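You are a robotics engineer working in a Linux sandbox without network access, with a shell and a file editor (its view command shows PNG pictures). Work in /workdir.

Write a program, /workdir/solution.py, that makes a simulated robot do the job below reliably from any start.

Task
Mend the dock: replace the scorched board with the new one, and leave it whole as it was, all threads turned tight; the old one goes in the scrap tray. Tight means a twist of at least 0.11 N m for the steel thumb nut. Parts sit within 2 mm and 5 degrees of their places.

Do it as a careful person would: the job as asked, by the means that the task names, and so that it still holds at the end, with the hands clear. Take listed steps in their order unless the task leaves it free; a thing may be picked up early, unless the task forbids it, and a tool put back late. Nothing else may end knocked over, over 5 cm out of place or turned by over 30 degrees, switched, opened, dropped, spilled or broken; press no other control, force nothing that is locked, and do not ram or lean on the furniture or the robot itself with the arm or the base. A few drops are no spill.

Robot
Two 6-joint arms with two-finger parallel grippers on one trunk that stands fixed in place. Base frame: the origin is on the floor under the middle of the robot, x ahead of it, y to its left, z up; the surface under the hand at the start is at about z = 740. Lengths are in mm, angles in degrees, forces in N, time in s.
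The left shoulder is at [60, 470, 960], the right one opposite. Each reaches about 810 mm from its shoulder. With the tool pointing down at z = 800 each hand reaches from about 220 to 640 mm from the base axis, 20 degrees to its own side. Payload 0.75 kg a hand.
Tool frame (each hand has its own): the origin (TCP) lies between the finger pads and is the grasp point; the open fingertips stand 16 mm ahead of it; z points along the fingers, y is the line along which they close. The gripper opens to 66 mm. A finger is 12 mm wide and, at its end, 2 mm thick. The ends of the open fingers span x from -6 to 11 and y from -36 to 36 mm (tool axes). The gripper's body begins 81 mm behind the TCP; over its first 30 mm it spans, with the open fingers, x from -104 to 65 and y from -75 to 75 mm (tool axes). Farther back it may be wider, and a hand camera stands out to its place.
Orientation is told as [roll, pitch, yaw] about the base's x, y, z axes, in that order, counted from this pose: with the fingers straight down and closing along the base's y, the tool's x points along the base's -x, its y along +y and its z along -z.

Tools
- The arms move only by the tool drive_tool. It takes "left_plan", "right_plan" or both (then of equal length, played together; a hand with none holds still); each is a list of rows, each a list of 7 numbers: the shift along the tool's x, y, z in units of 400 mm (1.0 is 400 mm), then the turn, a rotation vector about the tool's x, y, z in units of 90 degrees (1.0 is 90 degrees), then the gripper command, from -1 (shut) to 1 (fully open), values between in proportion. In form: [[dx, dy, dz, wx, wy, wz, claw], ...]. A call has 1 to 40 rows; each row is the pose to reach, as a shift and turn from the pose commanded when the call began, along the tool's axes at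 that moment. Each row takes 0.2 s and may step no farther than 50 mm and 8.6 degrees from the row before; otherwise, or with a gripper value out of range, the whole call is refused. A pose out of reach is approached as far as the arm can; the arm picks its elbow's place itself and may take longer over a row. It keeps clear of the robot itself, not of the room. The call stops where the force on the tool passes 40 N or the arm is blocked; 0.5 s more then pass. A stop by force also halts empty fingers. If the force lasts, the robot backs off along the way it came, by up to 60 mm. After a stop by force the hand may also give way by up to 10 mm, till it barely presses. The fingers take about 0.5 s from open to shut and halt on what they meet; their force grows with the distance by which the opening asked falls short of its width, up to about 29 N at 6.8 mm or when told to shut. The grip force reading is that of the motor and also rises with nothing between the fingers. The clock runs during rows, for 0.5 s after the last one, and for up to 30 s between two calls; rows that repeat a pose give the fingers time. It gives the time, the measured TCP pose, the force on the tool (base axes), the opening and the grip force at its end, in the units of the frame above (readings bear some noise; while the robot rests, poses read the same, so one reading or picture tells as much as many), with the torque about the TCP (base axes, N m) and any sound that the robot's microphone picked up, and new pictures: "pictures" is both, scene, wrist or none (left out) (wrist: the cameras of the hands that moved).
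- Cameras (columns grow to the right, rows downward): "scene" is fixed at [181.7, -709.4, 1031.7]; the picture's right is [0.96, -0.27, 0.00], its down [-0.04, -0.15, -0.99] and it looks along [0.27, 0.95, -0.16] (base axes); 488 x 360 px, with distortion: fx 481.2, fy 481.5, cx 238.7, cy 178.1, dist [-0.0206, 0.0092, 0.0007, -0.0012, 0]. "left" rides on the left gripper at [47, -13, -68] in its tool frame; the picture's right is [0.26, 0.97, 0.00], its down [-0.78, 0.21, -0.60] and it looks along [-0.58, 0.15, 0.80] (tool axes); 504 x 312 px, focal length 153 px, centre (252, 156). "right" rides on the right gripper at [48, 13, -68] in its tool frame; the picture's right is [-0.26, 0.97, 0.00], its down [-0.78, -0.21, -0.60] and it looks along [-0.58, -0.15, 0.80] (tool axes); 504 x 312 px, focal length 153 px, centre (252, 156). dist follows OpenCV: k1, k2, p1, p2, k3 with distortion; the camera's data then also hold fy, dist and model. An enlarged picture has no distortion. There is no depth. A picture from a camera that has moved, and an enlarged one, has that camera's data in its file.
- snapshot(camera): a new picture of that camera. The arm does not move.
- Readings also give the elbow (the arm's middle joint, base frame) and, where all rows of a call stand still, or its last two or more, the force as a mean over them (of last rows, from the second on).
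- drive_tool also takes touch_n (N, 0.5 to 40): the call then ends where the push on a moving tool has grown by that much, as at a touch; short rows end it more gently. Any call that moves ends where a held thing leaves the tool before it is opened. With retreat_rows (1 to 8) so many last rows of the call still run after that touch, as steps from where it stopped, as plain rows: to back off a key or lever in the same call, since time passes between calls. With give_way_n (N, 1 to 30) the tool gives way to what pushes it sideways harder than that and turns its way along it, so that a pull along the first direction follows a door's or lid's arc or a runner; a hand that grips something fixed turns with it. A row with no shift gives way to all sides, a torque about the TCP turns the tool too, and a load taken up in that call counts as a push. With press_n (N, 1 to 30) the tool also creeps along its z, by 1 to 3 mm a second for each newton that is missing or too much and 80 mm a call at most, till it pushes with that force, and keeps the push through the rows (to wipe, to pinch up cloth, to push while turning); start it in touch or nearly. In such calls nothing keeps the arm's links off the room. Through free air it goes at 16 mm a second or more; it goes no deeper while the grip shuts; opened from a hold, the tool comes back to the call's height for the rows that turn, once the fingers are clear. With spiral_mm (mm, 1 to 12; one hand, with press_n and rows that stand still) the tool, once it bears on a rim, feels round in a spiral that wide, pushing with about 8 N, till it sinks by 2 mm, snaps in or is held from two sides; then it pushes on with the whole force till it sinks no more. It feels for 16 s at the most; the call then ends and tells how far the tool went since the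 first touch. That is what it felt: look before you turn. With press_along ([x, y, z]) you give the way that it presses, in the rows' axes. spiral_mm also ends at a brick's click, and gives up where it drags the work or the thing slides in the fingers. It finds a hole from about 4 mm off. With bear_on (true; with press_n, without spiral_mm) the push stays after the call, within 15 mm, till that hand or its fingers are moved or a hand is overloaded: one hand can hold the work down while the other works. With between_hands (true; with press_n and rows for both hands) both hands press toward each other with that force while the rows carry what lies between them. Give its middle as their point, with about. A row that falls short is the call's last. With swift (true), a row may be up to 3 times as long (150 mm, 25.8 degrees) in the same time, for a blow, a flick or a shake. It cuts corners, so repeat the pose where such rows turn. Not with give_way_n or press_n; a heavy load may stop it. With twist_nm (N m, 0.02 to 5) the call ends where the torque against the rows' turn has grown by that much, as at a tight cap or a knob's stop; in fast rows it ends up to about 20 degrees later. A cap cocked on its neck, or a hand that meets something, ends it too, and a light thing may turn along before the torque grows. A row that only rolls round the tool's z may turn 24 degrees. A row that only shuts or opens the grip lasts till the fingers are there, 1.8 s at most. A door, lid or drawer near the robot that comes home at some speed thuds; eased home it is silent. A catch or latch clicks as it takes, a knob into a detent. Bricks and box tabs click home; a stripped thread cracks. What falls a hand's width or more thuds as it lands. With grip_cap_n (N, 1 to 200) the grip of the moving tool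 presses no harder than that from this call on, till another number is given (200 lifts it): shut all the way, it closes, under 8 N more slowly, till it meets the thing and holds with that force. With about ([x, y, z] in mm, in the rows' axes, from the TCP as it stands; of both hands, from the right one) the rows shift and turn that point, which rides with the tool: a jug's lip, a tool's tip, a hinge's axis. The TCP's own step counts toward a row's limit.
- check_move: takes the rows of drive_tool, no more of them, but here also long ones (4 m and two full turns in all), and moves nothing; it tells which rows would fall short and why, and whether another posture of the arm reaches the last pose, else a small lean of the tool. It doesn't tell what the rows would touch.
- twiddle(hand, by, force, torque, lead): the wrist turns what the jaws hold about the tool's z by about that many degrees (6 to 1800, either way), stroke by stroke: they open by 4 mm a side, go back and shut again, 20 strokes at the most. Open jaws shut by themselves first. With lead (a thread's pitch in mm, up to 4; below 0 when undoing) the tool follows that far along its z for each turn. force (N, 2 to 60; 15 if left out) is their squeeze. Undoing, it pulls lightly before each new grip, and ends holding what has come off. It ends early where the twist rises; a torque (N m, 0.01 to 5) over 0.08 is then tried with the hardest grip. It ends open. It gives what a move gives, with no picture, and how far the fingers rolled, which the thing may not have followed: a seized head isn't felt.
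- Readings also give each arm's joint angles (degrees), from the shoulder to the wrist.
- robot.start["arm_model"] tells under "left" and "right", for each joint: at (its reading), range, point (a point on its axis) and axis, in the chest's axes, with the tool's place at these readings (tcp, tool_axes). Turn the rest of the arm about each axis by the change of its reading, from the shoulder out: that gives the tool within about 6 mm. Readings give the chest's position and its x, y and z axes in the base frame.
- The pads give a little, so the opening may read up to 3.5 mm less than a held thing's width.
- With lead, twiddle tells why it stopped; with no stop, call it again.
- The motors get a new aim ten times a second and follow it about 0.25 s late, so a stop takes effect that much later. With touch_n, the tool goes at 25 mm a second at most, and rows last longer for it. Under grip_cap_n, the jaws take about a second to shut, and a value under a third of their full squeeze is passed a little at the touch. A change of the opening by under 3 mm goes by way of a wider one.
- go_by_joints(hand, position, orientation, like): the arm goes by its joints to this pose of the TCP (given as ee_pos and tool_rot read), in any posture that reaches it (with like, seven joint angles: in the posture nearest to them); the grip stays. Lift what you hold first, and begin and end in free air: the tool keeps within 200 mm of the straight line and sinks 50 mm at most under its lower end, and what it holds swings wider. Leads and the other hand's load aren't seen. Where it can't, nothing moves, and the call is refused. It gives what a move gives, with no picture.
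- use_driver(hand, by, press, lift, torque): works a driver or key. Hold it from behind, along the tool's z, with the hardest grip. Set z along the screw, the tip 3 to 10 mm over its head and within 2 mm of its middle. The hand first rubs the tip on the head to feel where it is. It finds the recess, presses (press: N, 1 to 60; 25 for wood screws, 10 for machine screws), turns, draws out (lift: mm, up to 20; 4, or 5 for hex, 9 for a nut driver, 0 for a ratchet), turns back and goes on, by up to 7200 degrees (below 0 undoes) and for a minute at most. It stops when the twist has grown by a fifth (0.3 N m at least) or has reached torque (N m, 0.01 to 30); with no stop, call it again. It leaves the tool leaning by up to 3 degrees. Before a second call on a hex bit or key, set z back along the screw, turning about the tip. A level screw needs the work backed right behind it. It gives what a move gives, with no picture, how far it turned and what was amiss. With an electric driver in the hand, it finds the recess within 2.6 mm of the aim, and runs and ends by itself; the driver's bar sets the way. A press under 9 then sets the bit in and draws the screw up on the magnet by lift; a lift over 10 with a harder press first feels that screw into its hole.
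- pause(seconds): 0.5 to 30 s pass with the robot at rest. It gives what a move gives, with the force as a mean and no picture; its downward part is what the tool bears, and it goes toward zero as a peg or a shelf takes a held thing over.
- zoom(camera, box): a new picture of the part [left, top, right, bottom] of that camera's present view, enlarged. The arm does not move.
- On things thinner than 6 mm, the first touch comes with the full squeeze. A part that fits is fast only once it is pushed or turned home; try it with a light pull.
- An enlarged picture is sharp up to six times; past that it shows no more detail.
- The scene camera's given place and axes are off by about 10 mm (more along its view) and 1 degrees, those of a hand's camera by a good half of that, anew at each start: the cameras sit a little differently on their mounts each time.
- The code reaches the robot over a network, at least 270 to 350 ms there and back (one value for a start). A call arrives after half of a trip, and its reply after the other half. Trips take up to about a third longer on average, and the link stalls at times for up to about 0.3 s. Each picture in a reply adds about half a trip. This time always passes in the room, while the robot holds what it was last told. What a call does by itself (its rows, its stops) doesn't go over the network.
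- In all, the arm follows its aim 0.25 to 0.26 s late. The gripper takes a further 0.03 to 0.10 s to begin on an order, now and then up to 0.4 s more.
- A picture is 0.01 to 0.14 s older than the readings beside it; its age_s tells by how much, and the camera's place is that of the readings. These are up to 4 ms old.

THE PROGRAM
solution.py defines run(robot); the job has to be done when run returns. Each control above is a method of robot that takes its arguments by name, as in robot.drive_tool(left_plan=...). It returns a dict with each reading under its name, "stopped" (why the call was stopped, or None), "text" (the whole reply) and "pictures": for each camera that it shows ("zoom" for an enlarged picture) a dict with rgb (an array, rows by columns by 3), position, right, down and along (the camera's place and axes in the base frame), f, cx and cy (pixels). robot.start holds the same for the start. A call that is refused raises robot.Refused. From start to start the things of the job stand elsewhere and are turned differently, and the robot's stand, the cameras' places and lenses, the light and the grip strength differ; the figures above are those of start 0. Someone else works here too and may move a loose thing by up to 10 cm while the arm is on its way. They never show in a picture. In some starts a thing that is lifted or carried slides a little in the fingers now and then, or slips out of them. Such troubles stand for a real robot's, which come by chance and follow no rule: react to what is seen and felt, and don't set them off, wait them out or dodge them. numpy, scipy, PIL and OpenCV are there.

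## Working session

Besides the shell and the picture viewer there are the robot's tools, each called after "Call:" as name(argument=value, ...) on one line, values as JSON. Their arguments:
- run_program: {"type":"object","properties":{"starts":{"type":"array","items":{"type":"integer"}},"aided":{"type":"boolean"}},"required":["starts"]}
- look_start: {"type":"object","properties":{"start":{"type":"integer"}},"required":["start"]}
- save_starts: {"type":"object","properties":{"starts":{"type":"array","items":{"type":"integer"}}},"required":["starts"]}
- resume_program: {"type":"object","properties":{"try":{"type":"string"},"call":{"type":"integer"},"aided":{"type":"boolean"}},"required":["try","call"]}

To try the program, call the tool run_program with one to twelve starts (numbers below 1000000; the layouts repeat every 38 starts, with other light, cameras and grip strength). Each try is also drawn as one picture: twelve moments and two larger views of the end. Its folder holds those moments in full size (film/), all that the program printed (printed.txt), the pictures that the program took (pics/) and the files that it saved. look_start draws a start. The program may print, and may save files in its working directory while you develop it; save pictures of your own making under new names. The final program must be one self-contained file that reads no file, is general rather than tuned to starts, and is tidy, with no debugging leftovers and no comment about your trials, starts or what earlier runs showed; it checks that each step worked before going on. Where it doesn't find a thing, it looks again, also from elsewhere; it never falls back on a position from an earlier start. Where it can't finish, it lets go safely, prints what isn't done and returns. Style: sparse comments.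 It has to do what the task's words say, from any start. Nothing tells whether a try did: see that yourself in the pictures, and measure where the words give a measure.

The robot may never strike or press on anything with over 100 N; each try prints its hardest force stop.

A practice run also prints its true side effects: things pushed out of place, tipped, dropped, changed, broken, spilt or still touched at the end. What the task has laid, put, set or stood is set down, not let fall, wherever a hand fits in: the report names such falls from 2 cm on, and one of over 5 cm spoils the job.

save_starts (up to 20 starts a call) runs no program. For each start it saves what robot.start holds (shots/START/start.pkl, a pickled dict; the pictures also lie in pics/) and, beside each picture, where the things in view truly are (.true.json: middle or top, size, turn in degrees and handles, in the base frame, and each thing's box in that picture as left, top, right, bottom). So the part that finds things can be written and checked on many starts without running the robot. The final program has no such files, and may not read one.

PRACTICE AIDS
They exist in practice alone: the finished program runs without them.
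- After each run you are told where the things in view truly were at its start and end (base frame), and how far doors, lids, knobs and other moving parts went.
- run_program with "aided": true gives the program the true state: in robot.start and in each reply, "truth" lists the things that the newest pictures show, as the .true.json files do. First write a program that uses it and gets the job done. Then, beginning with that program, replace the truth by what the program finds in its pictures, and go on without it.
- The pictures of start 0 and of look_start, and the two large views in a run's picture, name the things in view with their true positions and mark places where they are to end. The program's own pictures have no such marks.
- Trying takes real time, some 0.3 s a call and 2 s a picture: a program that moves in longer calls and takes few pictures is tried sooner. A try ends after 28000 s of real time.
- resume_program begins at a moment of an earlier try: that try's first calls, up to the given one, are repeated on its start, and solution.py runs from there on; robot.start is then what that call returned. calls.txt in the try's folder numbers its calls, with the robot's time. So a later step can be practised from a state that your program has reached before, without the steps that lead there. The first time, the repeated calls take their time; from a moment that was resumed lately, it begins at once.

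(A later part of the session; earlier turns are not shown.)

```bash
cd /workdir/dev; cat scene.py models.py
```

```text
from arm import *  #DEV
# ---------------------------------------------------------------- where things are

TABLE_TOP, CARRY = 740.0, 808.0
ROUGH, FINE = np.array([12, 12, 6, 1.5, 1.5, 5]), np.array([4, 4, 2, 0.4, 0.4, 1.5])
CELL = 4.0
CELLS = np.stack(np.meshgrid(np.arange(150, 750, CELL), np.arange(-400, 460, CELL), TABLE_TOP, indexing="ij"), -1)[:, :, 0]


class Moved(Failure):
    """A part has been found away from its known place."""


class Hopeless(Failure):
    """Trying again would not help."""


class Part:
    """size is length, width and height; outline the height at which its colour shows."""

    def __init__(self, name, shape, colour, size, outline, seat=None, hold=None):
        self.name, self.shape, self.colour, self.size, self.outline = name, shape, colour, size, outline
        self.seat, self.hold, self.fitted, self.T = seat, hold, seat is not None, None
        self.round = size[0] == size[1]

    def area(self, T, margin=0.0, z=None):
        x, y = ((s / 2 + margin) * np.linspace(-1, 1, 7) for s in self.size[:2])
        return apply(T, [(a, b, self.outline if z is None else z) for a in x for b in y])

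    def covers(self, T, points, margin=0.0):
        return (np.abs(apply(inv(T), points)[..., :2]) < np.divide(self.size[:2], 2) + margin).all(-1)


class Scene:
    """What the cameras of the hands have found out; one arm at a time is over the table."""

    def __init__(self, robot):
        self.arms, self.arm = [Arm(robot, "right"), Arm(robot, "left")], None
        self.base = Part("dock base", BASE, None, (130, 56, STUD_TOP), 0, np.eye(4))
        self.cover = Part("cover", COVER, TEAL, (130, 56, 33), 22, np.eye(4), COVER_HOLD)
        self.old = Part("scorched board", OLD_BOARD, GREEN, (82, 42, 15), 1.6, pose(BOARD_SEAT * Z), BOARD_HOLD)
        self.new = Part("new board", NEW_BOARD, GREEN, (82, 42, 15), 1.6, pose(BOARD_SEAT * Z), BOARD_HOLD)
        self.tray = Part("scrap tray", TRAY, RED, (125, 85, 20), 15)
        self.nuts = [Part("thumb nut", NUT, None, (15, 15, NUT_HEIGHT), 5, pose((x, 0, COVER_TOP)), NUT_HOLD) for x in STUDS]
        self.parts = [self.base, self.cover, self.old, self.new, self.tray, *self.nuts]
        self.new.fitted = False
        self.free = np.zeros(CELLS.shape[:2], bool)

    @property
    def face(self):
        return self.cover if self.cover.fitted else self.base

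    def put_dock(self, T):
        for part in self.parts:
            if part.fitted:
                part.T = T @ part.seat

    def resting(self, but=None):
        return [p for p in self.parts if p.T is not None and p is not but and p is not self.arm.load]

    def around(self, part, T=None):
        T = part.T if T is None else T
        return [(p.shape, p.T) for p in self.resting(part)
                if norm((p.T - T)[:3, 3]) < 130 and not (p.fitted and p.colour == GREEN and self.cover.fitted)]

    def park(self, arm):
        if arm.adrift:
            arm.anchor()
        arm.lag[:] = 0
        arm.move(pose((280, arm.side * 400, 980), DOWN), 70, 66)

    def use(self, arm):
        if self.arm not in (None, arm):
            self.rise()
            self.park(self.arm)
        self.arm = arm

    def aloft(self, T):
        """This pose of the hand, raised till the fingers and what they hold clear everything."""
        low = apply(T, TIP * Z)[2] - 8
        if self.arm.load:
            low = self.arm.load.area(T @ self.arm.held, z=0)[:, 2].min()
        return shifted(T, max(0.0, CARRY - low) * Z)

    def rise(self):
        arm = self.arm
        top = self.aloft(arm.goal)
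        climb = (top - arm.goal)[2, 3]
        if climb > 4:
            arm.follow([(shifted(arm.goal, min(climb / 2, 20) * Z), 4), (top, 8)])
        if arm.adrift:
            arm.anchor()

    def travel(self, T, opening=None):
        self.rise()
        self.arm.lag[:] = 0
        self.arm.move(self.aloft(T), 20 if self.arm.load else 40, opening)

    def recall(self, part):
        """Take up the correction that the arm last had at this part."""
        known = self.arm.corrections
        self.arm.adopt(*known[part if part in known and not part.fitted else self.base])

    def look(self, part, doubt, least=0.65):
        """Find a part near its known place, and take the hand's height and slant from it."""
        arm = self.arm
        if part.round or part is self.tray:
            doubt = doubt * (1, 1, 0.3, 0.03, 0.03, 0.01 if part.round else 1)
        shape = FITTED_COVER if part is self.cover and part.fitted else part.shape
        found = arm.see(shape, part.T, doubt, self.around(part))
        if found.merit < least or tilt_of(inv(part.T) @ found.T) > 2 + 2 * doubt[3]:
            return False
        rest = flat(*found.T[:2, 3], part.T[2, 3], yaw_of(found.T @ inv(part.T))) @ pose(R=part.T)
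        hand = rest @ inv(found.T) @ arm.T
        back = (arm.T - hand)[:3, 3] * (1, 1, 0)
        arm.correct(shifted(hand, back))
        part.T = shifted(rest, back)
        if part is self.face:
            self.put_dock(part.T)
        arm.corrections[self.base if part is self.face else part] = arm.offset, arm.skew
        return True

    def sight(self, part, *doubts):
        """Look at a part; where it has gone from its place, find it and give up the present step."""
        if any(self.look(part, doubt) for doubt in doubts):
            return
        if part is self.base:
            raise Failure(f"the {part.name} could not be made out")
        self.find(part)
        raise Moved(f"the {part.name} was not where it had been")

    def visit(self, part, near, opening=None):
        """Look at a part from beside this pose of the hand."""
        self.rise()
        self.recall(part)
        near = self.aloft(near)
        near[2, 3] = max(near[2, 3], part.T[2, 3] + part.outline + 0.6 * part.size[0])
        self.travel(self.arm.vantage(part.area(part.T, 10), near, opening), opening)
        self.sight(part, ROUGH, 2 * ROUGH)

    def identify(self, part, starts, doubt, view):
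        """The best fit of a part from any of these poses; yellow tape tells the new board from the old."""
        best = Fit(None)
        for T in starts:
            found = self.arm.see(part.shape, T, doubt, (), view, np.multiply(doubt, (4, 4, 4, 1.7, 1.7, 2)))
            tape = sample(view.colour[YELLOW], view.project(apply(found.T, ring(-4, 4, -6, 6, 15)))[None]).mean() > 0.5
            if found.merit > best.merit and (part.colour != GREEN or tape == (part is self.new)):
                best = found
        return best

    def spot(self, part, view, fallen=False):
        """Pick a part out of a wide view; a fallen one may lie aslant on something else."""
        z, least = (TABLE_TOP + DOCK_HEIGHT, 0.8) if part.fitted else (TABLE_TOP, 0.8 if part.hold else 0.7)
        best = Fit(None)
        for middle, length, width, yaw in view.patches(part.colour, z + part.outline):
            near = min(norm(middle - arm.shoulder[:2]) for arm in self.arms) < (690 if part.fitted else 800)
            near = near if part.T is None else norm(middle - part.T[:2, 3]) < 180
            if not (near and 0.7 < length / part.size[0] < 1.5 and 0.6 < width / part.size[1] < 1.9):
                continue
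            close = self.arm.shoot(part.area(flat(*middle, z, yaw), 22), 4)
            starts = flat(*middle, z, yaw + np.array((0, 180) if part.hold else (0,)))
            found = self.identify(part, starts, (10, 10, 10, 3, 3, 10), close)
            if fallen and found.merit < 0.88:
                nearer = unit(close.cam[:3, 3] - starts[0, :3, 3])
                starts = [shifted(T, k * nearer) @ pose(R=rot(tilt)) for T in starts for k in (14, 36)
                          for tilt in (0 * X, 20 * X, -20 * X, 16 * Y, -16 * Y)]
                found = max(found, self.identify(part, starts, (10, 10, 12, 11, 9, 10), close), key=lambda f: f.merit)
            if found.merit > best.merit and (fallen or tilt_of(found.T) < 10):
                best = found
        if best.merit < least:
            return False
        aslant, raised = fallen and tilt_of(best.T) > 3.5, fallen and best.T[2, 3] > z + 5
        part.T = best.T if aslant else flat(*best.T[:2, 3], best.T[2, 3] if raised else z, yaw_of(best.T))
        if part.fitted:
            self.put_dock(part.T)
        return True

    def spot_nut(self, nut):
        """Look for a nut round its known place: on the table, in the tray or on the cover."""
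        arm, cover = self.arm, self.cover
        view = arm.shoot(circle(*nut.T[:2, 3], 110, TABLE_TOP))
        twin = next(other for other in self.nuts if other is not nut)
        for z in (TABLE_TOP, cover.T[2, 3] + COVER_TOP):
            for _, top in view.rings(nut.T[:2, 3], z + NUT_HEIGHT, NUT_RADII):
                if norm((top - twin.T[:3, 3])[:2]) < 14 or cover.covers(cover.T, top) != (z > TABLE_TOP):
                    continue
                T = flat(*top[:2], z + TRAY_FLOOR * self.tray.covers(self.tray.T, top))
                found = arm.see(NUT, T, (5, 5, 5, 0.1, 0.1, 0.01), self.around(nut, T))
                if found.merit > 0.72:
                    on_dock = self.base.covers(self.base.T, top, (36, 14))
                    nut.T = flat(*found.T[:2, 3], (found.T if on_dock else T)[2, 3])
                    return True
        return False

    def overviews(self, arm, more=False):
        self.use(arm)
        places = [(430, 130, 0, 14), (290, 130, 0, 0)]
        if more:
            places += [(380, 280, -80, 0), (380, 120, -80, 10), (240, 250, 0, 0), (480, 250, 0, 22)]
        for x, y, yaw, lean in places:
            self.travel(flat(x, arm.side * y, 1020, arm.side * yaw) @ pose(R=rot(-lean * Y) @ DOWN), 66)
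            yield arm.shoot()

    def over(self, T, height):
        """A pose of the hand above this place, leaning as far as its reach demands."""
        lean = np.clip((norm((T[:3, 3] - self.arm.shoulder)[:2]) - 520) / 5, 0, 28)
        return flat(*T[:3, 3], self.arm.bearing(T)) @ pose(height * Z, rot(-lean * Y) @ DOWN)

    def vantages_near(self, T):
        yield self.rise()
        for shift in (0 * X, 60 * Y, -60 * Y, 60 * X, -60 * X):
            side = shifted(T, shift)
            yield self.travel(self.arm.vantage(circle(*side[:2, 3], 70, TABLE_TOP), self.over(side, 140)))

    def find(self, part):
        """Look for a part round its last known place, and then from high above."""
        if part.T is not None:
            for _ in self.vantages_near(part.T):
                if self.spot_nut(part) if part.round else self.spot(part, self.arm.shoot(), part.hold is not None):
                    part.fitted = self.is_seated(part)
                    return self.put_dock(self.base.T)
        if self.arm.load:
            raise Failure(f"the {part.name} is not in sight")
        for arm in () if part.round else sorted(self.arms, key=lambda a: a is not self.arm):
            if any(self.spot(part, view) for view in self.overviews(arm, more=True)):
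                return
        raise Hopeless(f"the {part.name} is nowhere to be seen")

    def is_seated(self, part):
        if part.seat is None:
            return False
        off = inv(self.base.T @ part.seat) @ part.T
        return bool(norm(off[:2, 3]) < 7 and (part.round or off[2, 3] < 3.5 and norm(rotvec(off)) < 3.5))

    def register(self, arm):
        """Correct an arm's readings at the dock, so that both arms agree on its place."""
        cover, known = self.cover, self.base.T if any(a.corrections for a in self.arms) else None
        self.travel(arm.vantage(cover.area(cover.T, 25), self.over(cover.T, 200), 66), 66)
        self.spot(cover, arm.shoot())
        self.sight(cover, np.array([12, 12, 25, 6, 6, 6]), np.array([35, 35, 25, 6, 6, 6]))
        self.travel(arm.vantage(cover.area(cover.T, 10), self.over(cover.T, 105)))
        self.sight(cover, ROUGH, 2 * ROUGH)
        if known is not None:
            arm.correct(known @ inv(cover.T) @ arm.T)
            arm.corrections[self.base] = arm.offset, arm.skew
            self.put_dock(known)
        print("    registered skew", rotvec(arm.skew), "offset", arm.offset)  #DEV

    def table_in(self, view, seed):
        """The cells that this view shows as bare table, of one piece with the seed."""
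        pixels = view.project(CELLS)
        column, row = np.rint(np.clip(pixels, 0, view.size - 1)).astype(int).transpose(2, 0, 1)
        area = view.plain_areas()[row, column] * view.inside(pixels)
        for _ in range(2):
            votes = np.bincount(area[seed], minlength=2)[1:]
            table = (area == votes.argmax() + 1) & (votes.max() > 30)
            area = cv2.connectedComponents(cv2.morphologyEx(table.astype(np.uint8), cv2.MORPH_OPEN, np.ones((5, 5))))[1]
        return table

    def survey(self):
        for arm in self.arms[::-1]:
            self.park(arm)
        for arm in self.arms:
            self.use(arm)
            for y in (240, 120, 0):
                self.travel(pose((340, arm.side * y, 860), DOWN))
                if arm.calibrate():
                    break
            if self.cover.T is None:
                self.find(self.cover)
                self.use(arm)
            self.register(arm)
            for view in self.overviews(arm):
                self.free |= self.table_in(view, self.free | self.base.covers(self.base.T, CELLS, 60))
                for part in (self.tray, self.new):
                    if part.T is None or part.T[1, 3] * arm.side > 0:
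                        self.spot(part, view)
        for part in (self.tray, self.new):
            if part.T is None:
                self.find(part)

    def spots(self, part):
        """Poses for a part on bare table, and how little each is to be liked."""
        free = self.free.copy()
        for other in self.resting(part):
            free &= ~other.covers(other.T, CELLS, (38, 16) if other is self.base else 5)
        room = cv2.distanceTransform(np.pad(free, 1).astype(np.uint8), cv2.DIST_L2, 5)[1:-1, 1:-1] * CELL
        cells = CELLS[::4, ::4][room[::4, ::4] > 25]
        poses = flat(*cells.T[:, :, None], np.arange(0, 1 if part.round else 360, 30)).reshape(-1, 4, 4)
        spine = np.linspace(-0.5, 0.5, 3) * (part.size[0] - part.size[1])
        probes = poses[:, None, :2, 3] + spine[:, None] * poses[:, None, :2, 0]
        index = np.clip(np.rint((probes - CELLS[0, 0, :2]) / CELL).astype(int), 0, np.subtract(room.shape, 1))
        margin = room[index[..., 0], index[..., 1]].min(1) - max(0.7 * part.size[1], 20)
        away = (poses - self.base.T)[:, :2, 3]
        cost = 2 * ramp(margin, 40, 10) + norm(away) / 400 + 3 * ramp(away[:, 0], 0, 80)
        return poses[margin > 10], cost[margin > 10]
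from vis import *  #DEV
# ---------------------------------------------------------------- the parts, measured in their own frames

TIP, PAD_X = 16.0, 3.8
STUDS, STUD_TOP, PIN_TOP = (50.0, -55.0), 36.3, 12.7
DOCK_HEIGHT, COVER_TOP, BOARD_SEAT, TRAY_FLOOR = 12.0, 27.0, 5.0, 4.0
NUT_HEIGHT, NUT_RADII, THREAD, PITCH = 11.0, (7.5, 2.7), 4.8, 0.8


def fingers(gap):
    def section(z, side, extra=0.0):
        h = TIP - z
        r = ring(PAD_X - 4.97 - 0.3606 * h, PAD_X + 4.97 + 0.1185 * h,
                 gap / 2 - 0.1 + 0.1 * h, gap / 2 + 1.61 + 0.4503 * h + extra, z)
        r[2:, 0] += (0.074 * h, -0.074 * h)
        return r * (1, side, 1)

    solids = []
    for side in (-1, 1):
        knuckle = ring(-26, 27, gap / 2 + 4, gap / 2 + 42, -40) * (1, side, 1)
        solids += [(BLACK, section(-22, side), section(TIP, side), "outline"),
                   (HIDDEN, section(-40, side, 2), section(-22, side), "none"),
                   (HIDDEN, knuckle - 18 * Z, knuckle, "none")]
    return Shape(solids)


def cover_solids():
    solids = [(TEAL, ring(-64.9, 64.9, -27.95, 27.95, 0.8), ring(-64.9, 64.9, -27.8, 27.8, COVER_TOP), "rim")]
    for k in (-1, 1):
        solids += [box(BLACK, -2.5, 4.05 + k * 10.5, 70, 3, 27, 32.9), box(BLACK, -2.5 + k * 33.5, 4.05, 3, 24, 27, 32.9)]
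    return solids + [box(YELLOW, 6 * k - 11.5, 4.05, 2.6, 7.5, 27, 28.3) for k in range(4)]


def stud_solids(x):
    return [cylinder(STEEL, x, 0, 2.5, 24, STUD_TOP - 1), cylinder(STEEL, x, 0, 2.5, STUD_TOP - 1, STUD_TOP, 1.52, "both")]


def base_solids():
    solids = [box(TABLE, 0, 0, 129.8, 55.8, -7, 0, 1.2, "rim"), box(GREY, 0, 0, 154, 82, -12, -7, 2.5, "none")]
    for x in STUDS:
        solids += [cylinder(STEEL, x, 0, 2.95, 0, 24)] + stud_solids(x)
    for x in (-35, 35):
        solids += [cylinder(STEEL, x, 15, 1.9, 5, 10), cylinder(STEEL, x, 15, 1.9, 10, PIN_TOP, 0.8)]
    return solids


def board_solids(scorched):
    solids = [box(GREEN, 0, 0, 82, 42, 0, 1.6, 0.8), box(BLACK, 0, 0, 21.9, 13.8, 1.6, 14.8)]
    for x in (-35, 35):
        solids += [cylinder(YELLOW, x, 15, 3.67, 1.6, 1.62, edges="rim"), cylinder(STEEL, x, 15, 2.35, 1.6, 1.64, edges="rim")]
    for y in (0, -12):
        solids += [cylinder(BLUE, -24, y, 4.5, 1.6, 12.3, edges="none"), cylinder(STEEL, -24, y, 3.85, 12.3, 12.4, edges="rim")]
    if scorched:
        return solids + [box(BLACK, 0, 0, 12.6, 19.7, 1.6, 15.2), box(BLACK, 24, -1, 34, 26, 1.6, 1.61, 4, "none")]
    return solids + [box(YELLOW, 0, 0, 12.6, 19.7, 1.6, 15.2), box(BLACK, 25, -3, 9.9, 9.9, 1.6, 3.9)]


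NUT = Shape([cylinder(STEEL, 0, 0, NUT_RADII[0], 0, NUT_HEIGHT, edges="rim"),
             cylinder(STEEL, 0, 0, NUT_RADII[1], NUT_HEIGHT, NUT_HEIGHT + 0.02, edges="rim")])
STUD = Shape(stud_solids(0))
COVER = Shape(cover_solids() + [cylinder(BLACK, x, 0, 3.16, 27, 27.02, edges="rim") for x in STUDS])
FITTED_COVER = Shape(cover_solids() + [cylinder(HIDDEN, x, 0, 9, 27, 44, edges="none") for x in STUDS])
BASE = Shape(base_solids())
NEW_BOARD, OLD_BOARD = Shape(board_solids(False)), Shape(board_solids(True))
TRAY = Shape([(RED, ring(-59.5, 59.5, -39.5, 39.5, 1, 4), ring(-62.5, 62.5, -42.6, 42.6, 18, 4), "outline")])

# The fingertips' height on a part, the pads' offset, the opening round it and on it, the height over
# its seat at which it meets its pins or studs, and its holes for them.
Hold = namedtuple("Hold", "height offset opening gap entry holes")
BOARD_HOLD = Hold(4.5, PAD_X, 32, 18.9, PIN_TOP - BOARD_SEAT, [(-35, 15, 0), (35, 15, 0)])
COVER_HOLD = Hold(14.0, PAD_X, 66, 54.9, STUD_TOP - 24, [(x, 0, 24) for x in STUDS])
NUT_HOLD = Hold(3.5, 2.0, 26, 13.5, STUD_TOP - COVER_TOP - THREAD, [(0, 0, 0)])
```

```bash
cd /workdir/dev; cat geo.py shape.py vis.py
```

```text
from collections import namedtuple
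from contextlib import suppress

import cv2
import numpy as np
from scipy.ndimage import gaussian_filter1d
from scipy.signal import fftconvolve
from scipy.spatial.transform import Rotation

# ---------------------------------------------------------------- poses (4 x 4, mm and degrees)

X, Y, Z = np.eye(3)
DOWN = np.diag([-1.0, 1.0, -1.0])


def rot(vector):
    return Rotation.from_rotvec(np.asarray(vector, float), degrees=True).as_matrix()


def rotvec(R):
    return Rotation.from_matrix(R[:3, :3]).as_rotvec(degrees=True)


def pose(p=(0, 0, 0), R=None):
    T = np.eye(4)
    T[:3, 3] = p
    if R is not None:
        T[:3, :3] = R[:3, :3]
    return T


def inv(T):
    return pose(-T[:3, :3].T @ T[:3, 3], T[:3, :3].T)


def apply(T, points):
    return np.asarray(points, float) @ T[:3, :3].T + T[:3, 3]


def shifted(T, d):
    return pose(T[:3, 3] + d, T)


def turned(T, vector, about):
    R = rot(vector)
    return pose(about - R @ about, R) @ T


def yaw_of(T):
    return np.degrees(np.arctan2(T[..., 1, 0] - T[..., 0, 1], T[..., 0, 0] + T[..., 1, 1]))


def tilt_of(T):
    return np.degrees(np.arccos(np.clip(T[2, 2], -1, 1)))


def flat(x, y, z, yaw=0.0):
    x, y, z, yaw = np.broadcast_arrays(x, y, z, np.radians(yaw))
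    c, s, nil = np.cos(yaw), np.sin(yaw), 0 * yaw
    rows = [c, -s, nil, x, s, c, nil, y, nil, nil, nil + 1, z, nil, nil, nil, nil + 1]
    return np.stack(rows, axis=-1).reshape(*yaw.shape, 4, 4)


def norm(v):
    return np.linalg.norm(v, axis=-1)


def unit(v):
    return v / np.maximum(norm(v), 1e-9)[..., None]


def wrap(angle, period=360.0):
    return (angle + period / 2) % period - period / 2


def ramp(v, low, high):
    return np.clip((v - low) / (high - low), 0, 1)

from geo import *  #DEV
# ---------------------------------------------------------------- shapes made of convex solids

TEAL, GREEN, YELLOW, RED, BLUE, BLACK, STEEL, GREY, TABLE, HIDDEN = range(10)
HUES = {TEAL: (184, 22), GREEN: (135, 26), YELLOW: (45, 18), RED: (0, 16), BLUE: (225, 24)}


def ring(x0, x1, y0, y1, z, cut=0.0):
    if not cut:
        return np.array([(x0, y0, z), (x1, y0, z), (x1, y1, z), (x0, y1, z)], float)
    return np.array([(x0 + cut, y0, z), (x1 - cut, y0, z), (x1, y0 + cut, z), (x1, y1 - cut, z),
                     (x1 - cut, y1, z), (x0 + cut, y1, z), (x0, y1 - cut, z), (x0, y0 + cut, z)], float)


def circle(x, y, r, z, n=20):
    a = np.arange(n) * 2 * np.pi / n
    r = r * (1 + (np.pi / n) ** 2 / 3)
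    return np.c_[x + r * np.cos(a), y + r * np.sin(a), np.full(n, float(z))]


def box(colour, x, y, length, width, z0, z1, cut=0.0, edges="outline"):
    span = (x - length / 2, x + length / 2, y - width / 2, y + width / 2)
    return colour, ring(*span, z0, cut), ring(*span, z1, cut), edges


def cylinder(colour, x, y, r, z0, z1, r_top=None, edges="outline", n=20):
    return colour, circle(x, y, r, z0, n), circle(x, y, r_top or r, z1, n), edges


class Shape:
    """Solids (colour, lower ring, upper ring, edges); edges is outline, rim, both, all or none."""

    def __init__(self, solids):
        planes, self.first, ends, faces, owner, kind = [], [], [], [], [], []
        for k, (_, low, high, edges) in enumerate(solids):
            n, f = len(low), len(planes)
            middle = (low.mean(0) + high.mean(0)) / 2
            after = np.roll(np.arange(n), -1)
            normals = np.vstack([np.cross(low, low[after]).sum(0), np.cross(high, high[after]).sum(0),
                                 np.cross(high[after] - low, high - low[after])])
            points = np.vstack([low.mean(0), high.mean(0), (low + high + low[after] + high[after]) / 4])
            normals = unit(normals) * np.sign(((points - middle) * normals).sum(1))[:, None]
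            planes += list(np.c_[normals, (normals * points).sum(1)])
            self.first.append(f)
            outline = edges in ("outline", "both", "all")
            for i, j in enumerate(after):
                ends += [(low[i], low[j]), (high[i], high[j]), (low[j], high[j])]
                faces += [(f, f + 2 + i), (f + 1, f + 2 + i), (f + 2 + i, f + 2 + j)]
                kind += [(outline, edges == "all"), (outline, edges in ("rim", "both", "all")), (outline, edges == "all")]
                owner += [k] * 3
        self.planes, self.ends, self.faces = np.array(planes), np.array(ends), np.array(faces)
        self.owner, self.kind = np.array(owner), np.array(kind)
        self.colours = np.array([s[0] for s in solids])
        self.tops = np.array([s[2].mean(0) for s in solids])
        self.hulls = [np.vstack(s[1:3]) for s in solids]
        self.points = self.ends[self.kind.any(1)].reshape(-1, 3) if self.kind.any() else self.hulls[0]
        self.middle = (self.points.min(0) + self.points.max(0)) / 2

    def cast(self, eye, rays):
        """Distance and number of the first solid that each ray meets."""
        slope = (rays @ self.planes[:, :3].T).astype(np.float32)
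        slope[slope == 0] = 1e-9
        t = (self.planes[:, 3] - self.planes[:, :3] @ eye).astype(np.float32) / slope
        enter = np.maximum.reduceat(np.where(slope < 0, t, 0), self.first, axis=1)
        leave = np.minimum.reduceat(np.where(slope > 0, t, np.inf), self.first, axis=1)
        enter[enter >= leave] = np.inf
        return enter.min(1), enter.argmin(1)

    def contour(self, eye, spacing):
        """Edge number and place along it for points on the edges that show from eye."""
        front = (self.planes[:, :3] @ eye > self.planes[:, 3])[self.faces]
        shown = np.flatnonzero(self.kind[:, 0] & (front[:, 0] != front[:, 1]) | self.kind[:, 1] & front[:, 0])
        size = norm(unit(self.ends[shown, 0] - eye) - unit(self.ends[shown, 1] - eye)) + 1e-9
        total = np.cumsum(size)
        at = np.arange(spacing / 2, total[-1] if len(total) else 0, spacing)
        k = np.searchsorted(total, at)
        return shown[k], 1 - (total[k] - at) / size[k]

    def at(self, edge, t):
        return self.ends[edge, 0] + (self.ends[edge, 1] - self.ends[edge, 0]) * t[:, None]

from shape import *  #DEV
# ---------------------------------------------------------------- pictures and fitting shapes to them


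def camera_pose(picture):
    axes = np.c_[picture["right"], picture["down"], picture["along"]]
    return pose(picture["position"], Rotation.from_matrix(axes).as_matrix())


def white_of(rgb):
    pixels = cv2.blur(rgb, (5, 5))[::4, ::4].reshape(-1, 3).astype(float)
    top, low = pixels.max(1), pixels.min(1)
    plain = (top - low < 0.3 * top) & (top < 250)
    if plain.sum() < 50:
        return np.full(3, 170.0)
    return np.median(pixels[plain & (top >= np.percentile(top[plain], 75))], axis=0)


class View:
    """A picture; cam is the camera's pose in the frame that the bodies are given in."""

    def __init__(self, picture, cam, tint=None, shrink=1):
        self.cam, self.f, self.gain = cam, picture["f"] / shrink, shrink
        self.centre = np.array([picture["cx"], picture["cy"]]) / shrink - 0.5
        self.size = np.array(picture["rgb"].shape[1::-1]) // shrink
        white = white_of(picture["rgb"])
        self.tint = white / white.mean() if tint is None else tint
        self.rgb = cv2.resize((picture["rgb"] / self.tint).astype(np.float32), None, fx=1 / shrink, fy=1 / shrink,
                              interpolation=cv2.INTER_AREA)
        self.level = max(white.mean(), 60.0)
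        smooth = cv2.GaussianBlur(self.rgb, (0, 0), 0.7)
        hue, saturation, value = cv2.split(cv2.cvtColor(smooth, cv2.COLOR_RGB2HSV))
        vivid = ramp(saturation * value / (value + 12), 0.09, 0.3)
        self.colour = [(vivid * ramp(np.abs(wrap(hue - h)), 1.4 * w, 0.7 * w)).astype(np.float32)
                       for h, w in HUES.values()]
        self.light = np.log(smooth.mean(2) + 8)
        self.warmth = np.log((smooth[..., 0] + 25) / (smooth[..., 2] + 25))

    def project(self, points):
        c = (np.asarray(points, float) - self.cam[:3, 3]) @ self.cam[:3, :3]
        return self.centre + self.f * c[..., :2] / np.maximum(c[..., 2:], 1.0)

    def rays(self, pixels):
        d = (np.asarray(pixels, float) - self.centre) / self.f
        return unit(np.concatenate([d, np.ones_like(d[..., :1])], axis=-1)) @ self.cam[:3, :3].T

    def on_plane(self, pixels, z):
        rays = self.rays(pixels)
        return self.cam[:3, 3] + rays * (z - self.cam[2, 3]) / np.minimum(rays[..., 2:], -0.05)

    def inside(self, pixels, margin=0):
        return ((pixels >= margin) & (pixels <= self.size - 1 - margin)).all(-1)

    def cast(self, bodies, pixels):
        """Distance, colour, body and solid that the models show at these pixels."""
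        rays = self.rays(pixels)
        depth, colour = np.full(len(rays), np.inf), np.full(len(rays), TABLE)
        body, solid = np.full(len(rays), -1), np.full(len(rays), -1)
        for b, (shape, T) in enumerate(bodies):
            d, k = shape.cast(apply(inv(T), self.cam[:3, 3]), rays @ T[:3, :3])
            near = d < depth
            depth[near], colour[near], body[near], solid[near] = d[near], shape.colours[k[near]], b, k[near]
        return depth, colour, body, solid

    def patches(self, colour, z):
        """Middle, length, width and direction of each patch of a colour, taken to lie at this height."""
        mask = cv2.morphologyEx((self.colour[colour] > 0.4).astype(np.uint8), cv2.MORPH_CLOSE, np.ones((5, 5)))
        for outline in cv2.findContours(mask, cv2.RETR_EXTERNAL, cv2.CHAIN_APPROX_NONE)[0]:
            if cv2.contourArea(outline) > 40:
                middle, size, yaw = cv2.minAreaRect(self.on_plane(outline[:, 0], z)[:, :2].astype(np.float32))
                yield np.array(middle), max(size), min(size), yaw + 90 * (size[1] > size[0])

    def rings(self, middle, z, radii):
        """Strength and place of the clearest few sets of circles with these radii, near middle and at this height."""
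        steps = 0.7 * np.arange(-190, 191)
        grid = np.stack(np.meshgrid(middle[0] + steps, middle[1] + steps, z), axis=-1)[:, :, 0]
        down, across = np.gradient(cv2.GaussianBlur(sample(self.light, self.project(grid)), (0, 0), 0.8))
        slope, spoke = (across + 1j * down) ** 2, steps[176:-176] + 1j * steps[176:-176, None]
        slope /= np.abs(slope) + 1e-4
        weight = sum(np.exp(-(np.abs(spoke) - r) ** 2 / 0.5) / np.sqrt(r) for r in radii)
        score = fftconvolve(slope, weight / weight.sum() * np.exp(-2j * np.angle(spoke)), "same").real
        peaks = (score == cv2.dilate(score, np.ones((21, 21)))) & (score > 0.25)
        return sorted(zip(score[peaks], grid[peaks]), key=lambda peak: -peak[0])[:4]

    def plain_areas(self):
        """A number for each connected area that is light and has neither colour nor edges; 0 elsewhere."""
        light = cv2.GaussianBlur(self.light, (0, 0), 1.0)
        plain = (np.hypot(*np.gradient(light)) < 0.025) & (np.max(self.colour, axis=0) < 0.4)
        plain &= light > np.log(0.3 * self.level + 8)
        return cv2.connectedComponents(cv2.erode(plain.astype(np.uint8), np.ones((3, 3))), connectivity=4)[1]


def sample(image, pixels):
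    pixels = pixels.astype(np.float32)
    return cv2.remap(image, pixels[..., 0], pixels[..., 1], cv2.INTER_LINEAR, borderMode=cv2.BORDER_REPLICATE)


class Edges:
    """The visible edge points of a body in a view, with the colours to expect on their two sides."""

    def __init__(self, view, shape, T, others, spacing=4.0):
        self.view = view
        eye = apply(inv(T), view.cam[:3, 3])
        edge, t = shape.contour(eye, spacing / view.f)
        pixel = view.project(apply(T, shape.at(edge, t)))
        keep = view.inside(pixel, 4)
        edge, t, pixel = edge[keep], t[keep], pixel[keep]
        points = shape.at(edge, t)
        along = unit(view.project(apply(T, shape.at(edge, t + 0.01))) - pixel)
        normal = np.c_[-along[:, 1], along[:, 0]]
        n = len(edge)
        offsets = np.array([-2.5, -0.7, 0.7, 2.5])[:, None, None] * normal
        found = view.cast([(shape, T)] + others, (pixel + offsets).reshape(-1, 2))
        depth, colour, body, solid = (a.reshape(4, n) for a in found)
        own = (body == 0) & (solid == shape.owner[edge])
        covered = ~own & (depth < norm(points - eye) - 1.5 - 3 * norm(points - eye) / view.f)
        same = (colour[1] == colour[2]) & ~(own[1] & own[2]) & (colour[1] != STEEL)
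        keep = (own[1] | own[2]) & ~covered[1:3].any(0) & ~(covered & (body > 0)).any(0)
        keep &= ~same & (colour != HIDDEN).all(0)
        self.edge, self.t, self.points = edge[keep], t[keep], points[keep]
        self.pixel, self.normal = pixel[keep], normal[keep]
        self.sides = np.where(colour[1] == colour[2], colour[::3], colour[1:3])[:, keep]
        top = view.project(apply(T, shape.tops[shape.owner[self.edge]]))
        self.inward = np.sign(((top - self.pixel) * self.normal).sum(1))

    def strength(self, reach):
        """How well each place across each edge point suits it, and the picture's gradient there."""
        view = self.view
        steps = np.arange(-reach - 2, reach + 3)
        line = self.pixel[:, None] + self.normal[:, None] * steps[None, :, None]
        along = (self.normal[:, ::-1] * (1.3, -1.3))[:, None]

        def read(image, rows=slice(None)):
            return sum(sample(image, line[rows] + k * along[rows]) for k in (-1, 0, 1)) / 3

        rgb = read(view.rgb)
        gradient = norm(gaussian_filter1d(rgb, 0.8, axis=1, order=1))[:, 2:-2]
        contrast = view.gain * gradient / (rgb.mean(2)[:, 2:-2] + 30)
        a, b = self.sides
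        match = np.zeros_like(gradient)
        for c, image in enumerate(view.colour):
            rows = np.flatnonzero((a == c) != (b == c))
            if len(rows):
                m = read(image, rows)
                step = (m[:, :-4] - m[:, 4:]) * np.where(a[rows] == c, 1, -1)[:, None]
                match[rows] = np.maximum(match[rows], ramp(step, 0.05, 0.6))
        light, warmth = read(view.light), read(view.warmth)
        step, hue_step = (view.gain * (v[:, 4:] - v[:, :-4]) for v in (light, warmth))
        plain = (a >= BLACK) & (b >= BLACK)
        either = plain & ((a == STEEL) | (b == STEEL))
        match[plain] = ramp(step * np.sign(b - a)[:, None], 0.03, 0.35)[plain]
        match[a == b] = ramp(step * self.inward[:, None] + 0.7 * np.abs(hue_step), 0.03, 0.25)[a == b]
        match = np.maximum(match, ramp(np.hypot(step, 0.7 * hue_step), 0.03, 0.25) * np.where(either, 1.0, 0.3)[:, None])
        return (match * contrast / (contrast + 0.04)).astype(np.float32), gradient

    def search(self, reach):
        """The offset of the best place across each edge point, and its quality."""
        score, g = self.strength(reach + 1)
        left, mid, right = g[:, :-2], g[:, 1:-1], g[:, 2:]
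        steps = np.arange(-reach, reach + 1)
        score = score[:, 1:-1] * (mid >= left) * (mid > right)
        k = (score * (1 - 0.4 * (steps / reach) ** 2)).argmax(1)
        rows = np.arange(len(k))
        left, mid, right = left[rows, k], mid[rows, k], right[rows, k]
        fine = np.clip(0.5 * (right - left) / np.maximum(2 * mid - left - right, 1e-6), -0.5, 0.5)
        return steps[k] + fine, score[rows, k]

    def across(self, T, pixels):
        return ((self.view.project(apply(T, self.points)) - pixels) * self.normal).sum(1)


class Fit:
    """A pose; score is the share of edge points found, support that share in the worst held direction."""

    def __init__(self, T, score=0.0, support=0.0):
        self.T, self.score, self.support = T, score, support
        self.matches = ()  #DEV

    @property
    def merit(self):
        return (2 * self.score + self.support) / 3


class Fitter:
    """Lays the edges of a body on those of some views; doubt is in mm and degrees along the body's axes."""

    def __init__(self, views, shapes, T, others, doubt, pivot=None):
        self.views, self.shapes, self.prior, self.others = views, shapes, T, list(others)
        self.doubt = np.asarray(doubt, float)
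        self.pivot = shapes[0].middle if pivot is None else np.asarray(pivot, float)

    def moved(self, T, d):
        return T @ pose(d[:3]) @ turned(np.eye(4), d[3:], self.pivot)

    def edges(self, T, spacing):
        found = [Edges(view, shape, T, self.others, spacing) for view, shape in zip(self.views, self.shapes)]
        return [e for e in found if len(e.pixel) >= 10]

    def slopes(self, T, edges):
        return np.stack([np.concatenate([e.across(self.moved(T, d * 0.01), e.pixel) for e in edges]) / 0.01
                         for d in np.eye(6)], axis=1)

    def guesses(self, T, doubt):
        """Distinct poses within the doubt that suit the pictures, best first."""
        edges = self.edges(T, 5.0)
        if not edges:
            return []
        J = (self.slopes(T, edges) * doubt).astype(np.float32)
        reach = int(np.clip(1.3 * np.percentile(norm(J), 80), 5, 110))
        strength = np.vstack([e.strength(reach)[0] for e in edges])
        rng = np.random.default_rng(0)
        swarm, step = rng.uniform(-1, 1, (30, 80, 6)), 0.3
        for width in np.geomspace(max(1.0, reach / 7), 1.0, 6):
            table = gaussian_filter1d(cv2.dilate(strength, np.ones((1, 2 * int(width) + 1))), width, axis=1)
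            column = np.clip(np.rint(J @ swarm.reshape(-1, 6).T.astype(np.float32)).astype(int) + reach, 0, 2 * reach)
            total = np.take_along_axis(table, column, axis=1).mean(0).reshape(len(swarm), -1)
            total *= 1 - 0.02 * (swarm ** 2).sum(2)
            best = swarm[np.arange(len(swarm)), total.argmax(1)][np.argsort(-total.max(1))]
            swarm = best[:, None] + step * rng.normal(size=(len(best), 40, 6)) * np.linspace(0, 1, 40)[:, None] ** 0.3
            step *= 0.65
        kept = []
        for d in best:
            if all(np.percentile(np.abs(J @ (d - other)), 85) > 4 for other in kept):
                kept.append(d)
        return [self.moved(T, d * doubt) for d in kept]

    def refine(self, T, reaches, spread):
        pull = 1.0 / np.asarray(spread, float) ** 2
        for reach in reaches:
            edges = self.edges(T, 5.0 if reach > 2 else 3.0)
            if not edges:
                return Fit(T)
            offsets, qualities = zip(*(e.search(reach) for e in edges))
            targets = [e.pixel + e.normal * offset[:, None] for e, offset in zip(edges, offsets)]
            quality, r, J = np.concatenate(qualities), -np.concatenate(offsets), self.slopes(T, edges)
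            for width in (1.3, 0.9, 0.7, 0.6):
                weight = quality * np.clip(1 - (r / (width * reach)) ** 2, 0, 1) ** 2 / reach ** 2
                away = inv(self.prior) @ T
                away = np.r_[apply(away, self.pivot) - self.pivot, rotvec(away)]
                normal = J.T @ (J * weight[:, None]) + np.diag(pull)
                T = self.moved(T, -np.linalg.solve(normal, J.T @ (weight * r) + pull * away))
                r = np.concatenate([e.across(T, target) for e, target in zip(edges, targets)])
        good = (np.abs(r) < 1.3) & (quality > 0.15)
        held, whole = J[good, :2].T @ J[good, :2], J[:, :2].T @ J[:, :2] + 1e-3 * np.eye(2)
        found = Fit(T, good.mean(), np.linalg.eigvals(np.linalg.solve(whole, held)).real.min())
        found.matches = list(zip(edges, targets, qualities))  #DEV
        return found

    def best(self, spread=None):
        best = Fit(self.prior)
        for T in self.guesses(self.prior, self.doubt)[:4]:
            for T in self.guesses(T, self.doubt / 3)[:1]:
                found = self.refine(T, (6, 4, 3, 2), self.doubt if spread is None else spread)
                best = max(best, found, key=lambda f: f.merit)
            if best.merit > 0.88:
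                break
        return best
```

```bash
cd /workdir/dev; cat devlib.py devrun.py build.py; cat ../tmp/o.sh ../tmp/c.sh ../tmp/ed.py; cd ..; python3 tmp/tab.py
```

```text
from scene import *  #DEV
import pickle,base64
np.set_printoptions(precision=2,suppress=True,linewidth=200)
KEYS='offset skew goal opening lag command wanted way mount tint adrift reading held'.split()
TRUTH=[[]]
class Shim:
    def __init__(s,robot,start): s.robot,s.start=robot,start
    def __getattr__(s,k): return getattr(s.robot,k)
def log_call(self,control,arguments):
    r=self.reply
    LOG.append((control,self.name,{k:v for k,v in arguments.items() if "plan" not in k},{k:v for k,v in r.items() if k!="pictures"},self.T,self.goal,dict(wanted=self.wanted,command=self.command,way=self.way.copy(),lag=self.lag.copy(),reading=self.reading)))
    if r.get('truth'): TRUTH[0]=r['truth']
    extra=[l.replace('; the commanded pose is now the measured one','') for l in r["text"].split("\n") if not l.startswith(("left_","right_","chest","time")) and "joints allow" not in l]
    f=lambda v:'('+' '.join('%.1f'%x for x in v)+')'
    say(f"  [{len(LOG)}] {r['time']} {self.name[0]}",f(apply(self.T,TIP*Z)),"e"+f(-self.error()),f(rotvec(self.T@inv(self.goal))),"F"+f(self.get("contact_force")),"Tz",self.get("wrist_torque")[2],"q7",self.get("joint angles")[6],"gap",self.gap,*extra)
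def log_zoom(self,reply):
    if reply.get('truth'): TRUTH[0]=reply['truth']
    p=dict(reply['pictures']['zoom']); p['rgb']=cv2.imencode('.png',np.ascontiguousarray(p['rgb']))[1]
    LOG.append(("zoom",self.name,p,dict(mount=self.mount,gap=self.gap,tint=self.tint,truth=reply.get("truth"),reading=self.reading,fits=[]),self.T,self.goal))
_out=[]
def say(*a):
    if not _out: _out.append(open('trace.txt','w'))
    _print(*a,file=_out[0],flush=True)
_print=print
def print(*a):
    say(*a)
    if not str(a[0]).startswith('  '): _print(*a)
def restore(robot,cls):
    if not STATE: return cls(robot),0
    st=pickle.loads(base64.b64decode(STATE))
    j=cls(Shim(robot,st['start'])); LOG.extend([('old',)]*st['n'])
    for x,d in zip(j.arms,st['arms']): x.__dict__.update(d)
    for x,d in zip(j.parts,st['parts']): x.__dict__.update(d)
    for x in j.arms: x.corrections={j.parts[k]:v for k,v in x.corrections.items()}; x.load=x.load and j.parts[x.load]
    j.arm=j.arms[st['arm']]; j.free=st['free']
    return j,st['step']
def save(j,step):
    robot=j.arms[0].robot
    start={k:v for k,v in robot.start.items() if k!='pictures'}; start['pictures']={k:{**robot.start['pictures'][k],'rgb':np.zeros((312,504,3),np.uint8)} for k in ('left','right')}
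    pickle.dump(dict(n=len(LOG),step=step,start=start,arm=j.arms.index(j.arm),free=j.free,parts=[{k:getattr(p,k) for k in ('T','seat','fitted')} for p in j.parts],
        arms=[{**{k:getattr(x,k) for k in KEYS},'corrections':{j.parts.index(k):v for k,v in x.corrections.items()},'load':x.load and j.parts.index(x.load),'reply':{k:v for k,v in x.reply.items() if k!='pictures'}} for x in j.arms]),open(f'state_{len(LOG)}.pkl','wb')); say('STATE',len(LOG),step,j.arm.reply['time']); tr()
def dump(): pickle.dump(LOG,open('log.pkl','wb'))
def shape_name(s):
    return next((k for k,v in globals().items() if v is s),'?')
def note(arm,shape,T,doubt,others,spread,found):
    l=next(l for l in LOG[::-1] if l[0]=='zoom')
    l[3]['fits'].append(dict(shape=shape_name(shape),T=T,doubt=doubt,spread=spread,gain=found.matches[0][0].view.gain if found.matches else 1,others=[(shape_name(s),t) for s,t in others],found=found.T,score=found.score,support=found.support))
    f=lambda v:'('+' '.join('%.1f'%x for x in v)+')'
    say(f"    <{len(LOG)}> {shape_name(shape)} {found.score:.2f} {found.support:.2f} at",f(found.T[:3,3]),'%.1f tilt %.1f'%(yaw_of(found.T),tilt_of(found.T)),'moved',f((found.T-T)[:3,3]),f(rotvec(found.T@inv(T))))
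def tr():
    if TRUTH[0]: say('      TRUE',*['%s(%d %d %d;%d,%s)'%(t['name'].replace('dock ','')[:3],*t['centre'],t['yaw'],t.get('tilt')) for t in TRUTH[0] if 'centre' in t and any(n in t['name'] for n in ('nut','board','tray','base','cover'))])
def run(robot):
    job, done = restore(robot, Job)
    try:
        for name, step in job.steps()[done:]:
            job.done = done
            say("STEP", name)
            step()
            done += 1
            save(job, done)
    except Failure as failure:
        print("FAILED", name, failure)
    finally:
        dump()
    job.stand_clear()
    dump()
import sys,re,base64
final='--final' in sys.argv
state=[a[8:] for a in sys.argv if a.startswith('--state=')]
mods=[a for a in sys.argv[1:] if not a.startswith('--')]
out=''
for m in ['geo','shape','vis','models','arm','scene']+mods:
    t=''
    for l in open(f'/workdir/dev/{m}.py'):
        if '#DEV' in l and (final or re.match(r'from \w+ import \*',l)): continue
        t+=l
    out+=t.strip('\n')+'\n\n\n'
if state: out+='STATE=%r\n'%base64.b64encode(open(state[0],'rb').read())
elif not final: out+='STATE=None\n'
compile(out,'solution.py','exec')
open('/workdir/solution.py','w').write(out.rstrip('\n')+'\n')
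#!/bin/bash
# overview of runs
for r in "$@"; do echo "== $r"; grep "STATE\|gauge\|risen\|Trying\|rests at\|touch at\|drags\|FAILED" /workdir/runs/$r/trace.txt | sed 's/^ *//; s/\(\.[0-9][0-9]\)[0-9]*/\1/g; s/; the commanded pose is now the measured one//; s/\[0\. 0\. 0\.\]//; s/, /,/g; s/  */ /g' | cut -c1-110 | tr '\n' '|' | sed 's/STATE \([0-9]*\) \([0-9]*\) \([0-9.]*\)|/ S\1:\2 t\3\n/g'; echo; done
#!/bin/bash
# c.sh RUN from to  (call numbers)
awk -v a=$2 -v b=$3 '{ if (match($0,/^ *[\[<][0-9]+/)) { s=substr($0,RSTART,RLENGTH); gsub(/[^0-9]/,"",s); n=s+0 } if (n>=a && n<=b) print }' /workdir/runs/$1/trace.txt | sed 's/ ([-0-9. ]*) F/ F/; s/^ *//; s/scr([^)]*)//g; s/the torque grew by the amount asked/TWIST/; s/ (left hand)//; s/ (right hand)//' | cut -c1-${4:-150}
def sub(path,*pairs):
    path='/workdir/dev/'+path+'.py'
    t=open(path).read()
    for a,b in pairs:
        assert t.count(a)==1,(path,a,t.count(a))
        t=t.replace(a,b)
    open(path,'w').write(t)
def method(path,name,text):
    """replace a whole def"""
    import re
    path='/workdir/dev/'+path+'.py'
    t=open(path).read()+'\n\n    def END'
    m=list(re.finditer(r'(?ms)^    def %s\(.*?(?=\n+(?:    def |    @|class |def |# -))'%name,t)); assert len(m)==1,(name,len(m))
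    a,b=m[0].span()
    t=t[:a]+text.strip('\n')+t[b:] if text else t[:a].rstrip('\n')+t[b:]
    open(path,'w').write(t[:-len('\n\n    def END')])
 0 cov(380,45,768;-90) nut(380,100)nut(380,-5)boa(465,-90;-156) tra(405,204;13) lea(655,-64;-95)  cam [182, -709, 1032]
 1 cov(480,95,768;-90) nut(480,150)nut(480,45)boa(372,216;71) tra(596,243;-88)  cam [185, -651, 1105]
 2 cov(430,45,768;-90) nut(430,100)nut(430,-5)boa(284,-54;-167) tra(546,79;-99)  cam [153, -771, 1089]
 3 cov(380,145,768;-90) nut(380,200)nut(380,95)boa(263,157;141) tra(495,259;-103) lea(689,88;-98)  cam [277, 788, 1360]
 4 cov(430,95,768;-90) nut(430,150)nut(430,45)boa(394,-52;132) tra(563,113;-104)  cam [271, -626, 1356]
 5 cov(480,95,768;-90) nut(480,150)nut(480,45)boa(377,-83;175) tra(364,91;27) lea(682,42;-105)  cam [283, 678, 1356]
 6 cov(430,45,768;-90) nut(430,100)nut(430,-5)boa(472,-142;161) tra(563,112;-87)  cam [366, 614, 1347]
 7 cov(380,145,768;-90) nut(380,200)nut(380,95)boa(270,201;179) tra(504,95;-94) lea(725,117;-104)  cam [10, 760, 1351]
 8 cov(480,-55,768;-90) nut(480,0)nut(480,-105)boa(326,-202;126) tra(348,66;-174)  cam [199, 677, 1080]
 9 cov(480,-55,768;-90) nut(480,0)nut(480,-105)boa(320,12;143) tra(609,37;-77)  cam [283, -147, 1729]
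10 cov(380,95,768;-90) nut(380,150)nut(380,45)boa(310,-87;-117) tra(513,102;-84)  cam [260, 826, 1060]
11 cov(430,-55,768;-90) nut(430,0)nut(430,-105)boa(278,-44;141) tra(528,39;-79)  cam [-166, 497, 1228]
12 cov(430,95,768;-90) nut(430,150)nut(430,45)boa(262,31;17) tra(548,214;-82) lea(776,56;-106)  cam [-136, -468, 1225]
13 cov(430,145,768;-90) nut(430,200)nut(430,95)boa(307,154;118) tra(541,277;-68)  cam [-41, 829, 1149]
14 cov(430,95,768;-90) nut(430,150)nut(430,45)boa(277,155;169) tra(537,181;-85)  cam [121, 341, 1701]
15 cov(430,-5,768;-90) nut(430,50)nut(430,-55)boa(540,-2;139) tra(531,131;-84)  cam [137, 591, 1314]
16 cov(380,95,768;-90) nut(380,150)nut(380,45)boa(287,233;-87) tra(501,213;-101) lea(697,39;-97)  cam [22, 715, 1321]
17 cov(430,-5,768;-90) nut(430,50)nut(430,-55)boa(330,-146;-2) tra(307,32;-103) lea(635,-71;-81)  cam [-237, 492, 1164]
18 cov(430,95,768;-90) nut(430,150)nut(430,45)boa(294,60;27) tra(580,149;-106)  cam [-190, -458, 1125]
19 cov(530,95,768;-90) nut(530,150)nut(530,45)boa(470,-49;99) tra(403,148;-130)  cam [249, 791, 1094]
20 cov(430,45,768;-90) nut(430,100)nut(430,-5)boa(280,61;120) tra(561,200;-90)  cam [210, 67, 1717]
21 cov(480,95,768;-90) nut(480,150)nut(480,45)boa(380,70;-63) tra(530,233;-11)  cam [5, 782, 1138]
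22 cov(430,-55,768;-90) nut(430,0)nut(430,-105)boa(344,-220;-118) tra(573,86;-81)  cam [162, 702, 1070]
23 cov(380,95,768;-90) nut(380,150)nut(380,45)boa(334,-82;-73) tra(505,134;-99) lea(705,15;-98)  cam [288, 730, 1338]
24 cov(380,145,768;-90) nut(380,200)nut(380,95)boa(309,288;-7) tra(485,299;-89) lea(694,32;-102)  cam [324, 1008, 1042]
25 cov(430,45,768;-90) nut(430,100)nut(430,-5)boa(279,-122;178) tra(549,170;-88) lea(736,-2;-98)  cam [382, 800, 1164]
26 cov(380,45,768;-90) nut(380,100)nut(380,-5)boa(287,184;105) tra(495,158;-84) lea(677,36;-85)  cam [198, -700, 1051]
27 cov(380,145,768;-90) nut(380,200)nut(380,95)boa(336,-56;-68) tra(397,295;153) lea(670,139;-88)  cam [258, -608, 1033]
28 cov(480,95,768;-90) nut(480,150)nut(480,45)boa(370,-113;-116) tra(588,205;-86)  cam [287, 823, 1064]
29 cov(430,95,768;-90) nut(430,150)nut(430,45)boa(466,-72;69) tra(536,231;-76) lea(727,74;-96)  cam [164, 724, 1214]
30 cov(430,95,768;-90) nut(430,150)nut(430,45)boa(298,9;144) tra(578,234;-76)  cam [169, 916, 1106]
31 cov(480,45,768;-90) nut(480,100)nut(480,-5)boa(359,-12;113) tra(589,198;-85)  cam [-196, -413, 1035]
32 cov(380,95,768;-90) nut(380,150)nut(380,45)boa(338,-74;99) tra(328,252;-158) lea(622,3;-82)  cam [310, -696, 1055]
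33 cov(380,145,768;-90) nut(380,200)nut(380,95)boa(282,-4;-21) tra(492,271;-73) lea(691,11;-82)  cam [-3, 806, 1227]
34 cov(480,45,768;-90) nut(480,100)nut(480,-5)boa(384,-70;88) tra(612,166;-94)  cam [169, -567, 1304]
35 cov(480,45,768;-90) nut(480,100)nut(480,-5)boa(332,-1;29) tra(358,168;-53)  cam [383, -688, 1242]
36 cov(330,95,768;-90) nut(330,150)nut(330,45)boa(316,-125;-168) tra(439,197;-76) lea(657,48;-79)  cam [338, -726, 1040]
37 cov(430,-55,768;-90) nut(430,0)nut(430,-105)boa(494,-192;-104) tra(461,90;23)  cam [419, -708, 1369]
[('dock base', (130.0, 56.0, 43.0)), ('dock cover', (130.0, 56.0, 33.0)), ('dock leaflet', (420.0, 193.0, 265.0)), ('middle frame', (150.0, 128.0, 23.0)), ('new board', (82.0, 42.0, 15.0)), ('scrap tray', (125.0, 85.0, 20.0)), ('steel thumb nut', (15.0, 15.0, 11.0))]
```

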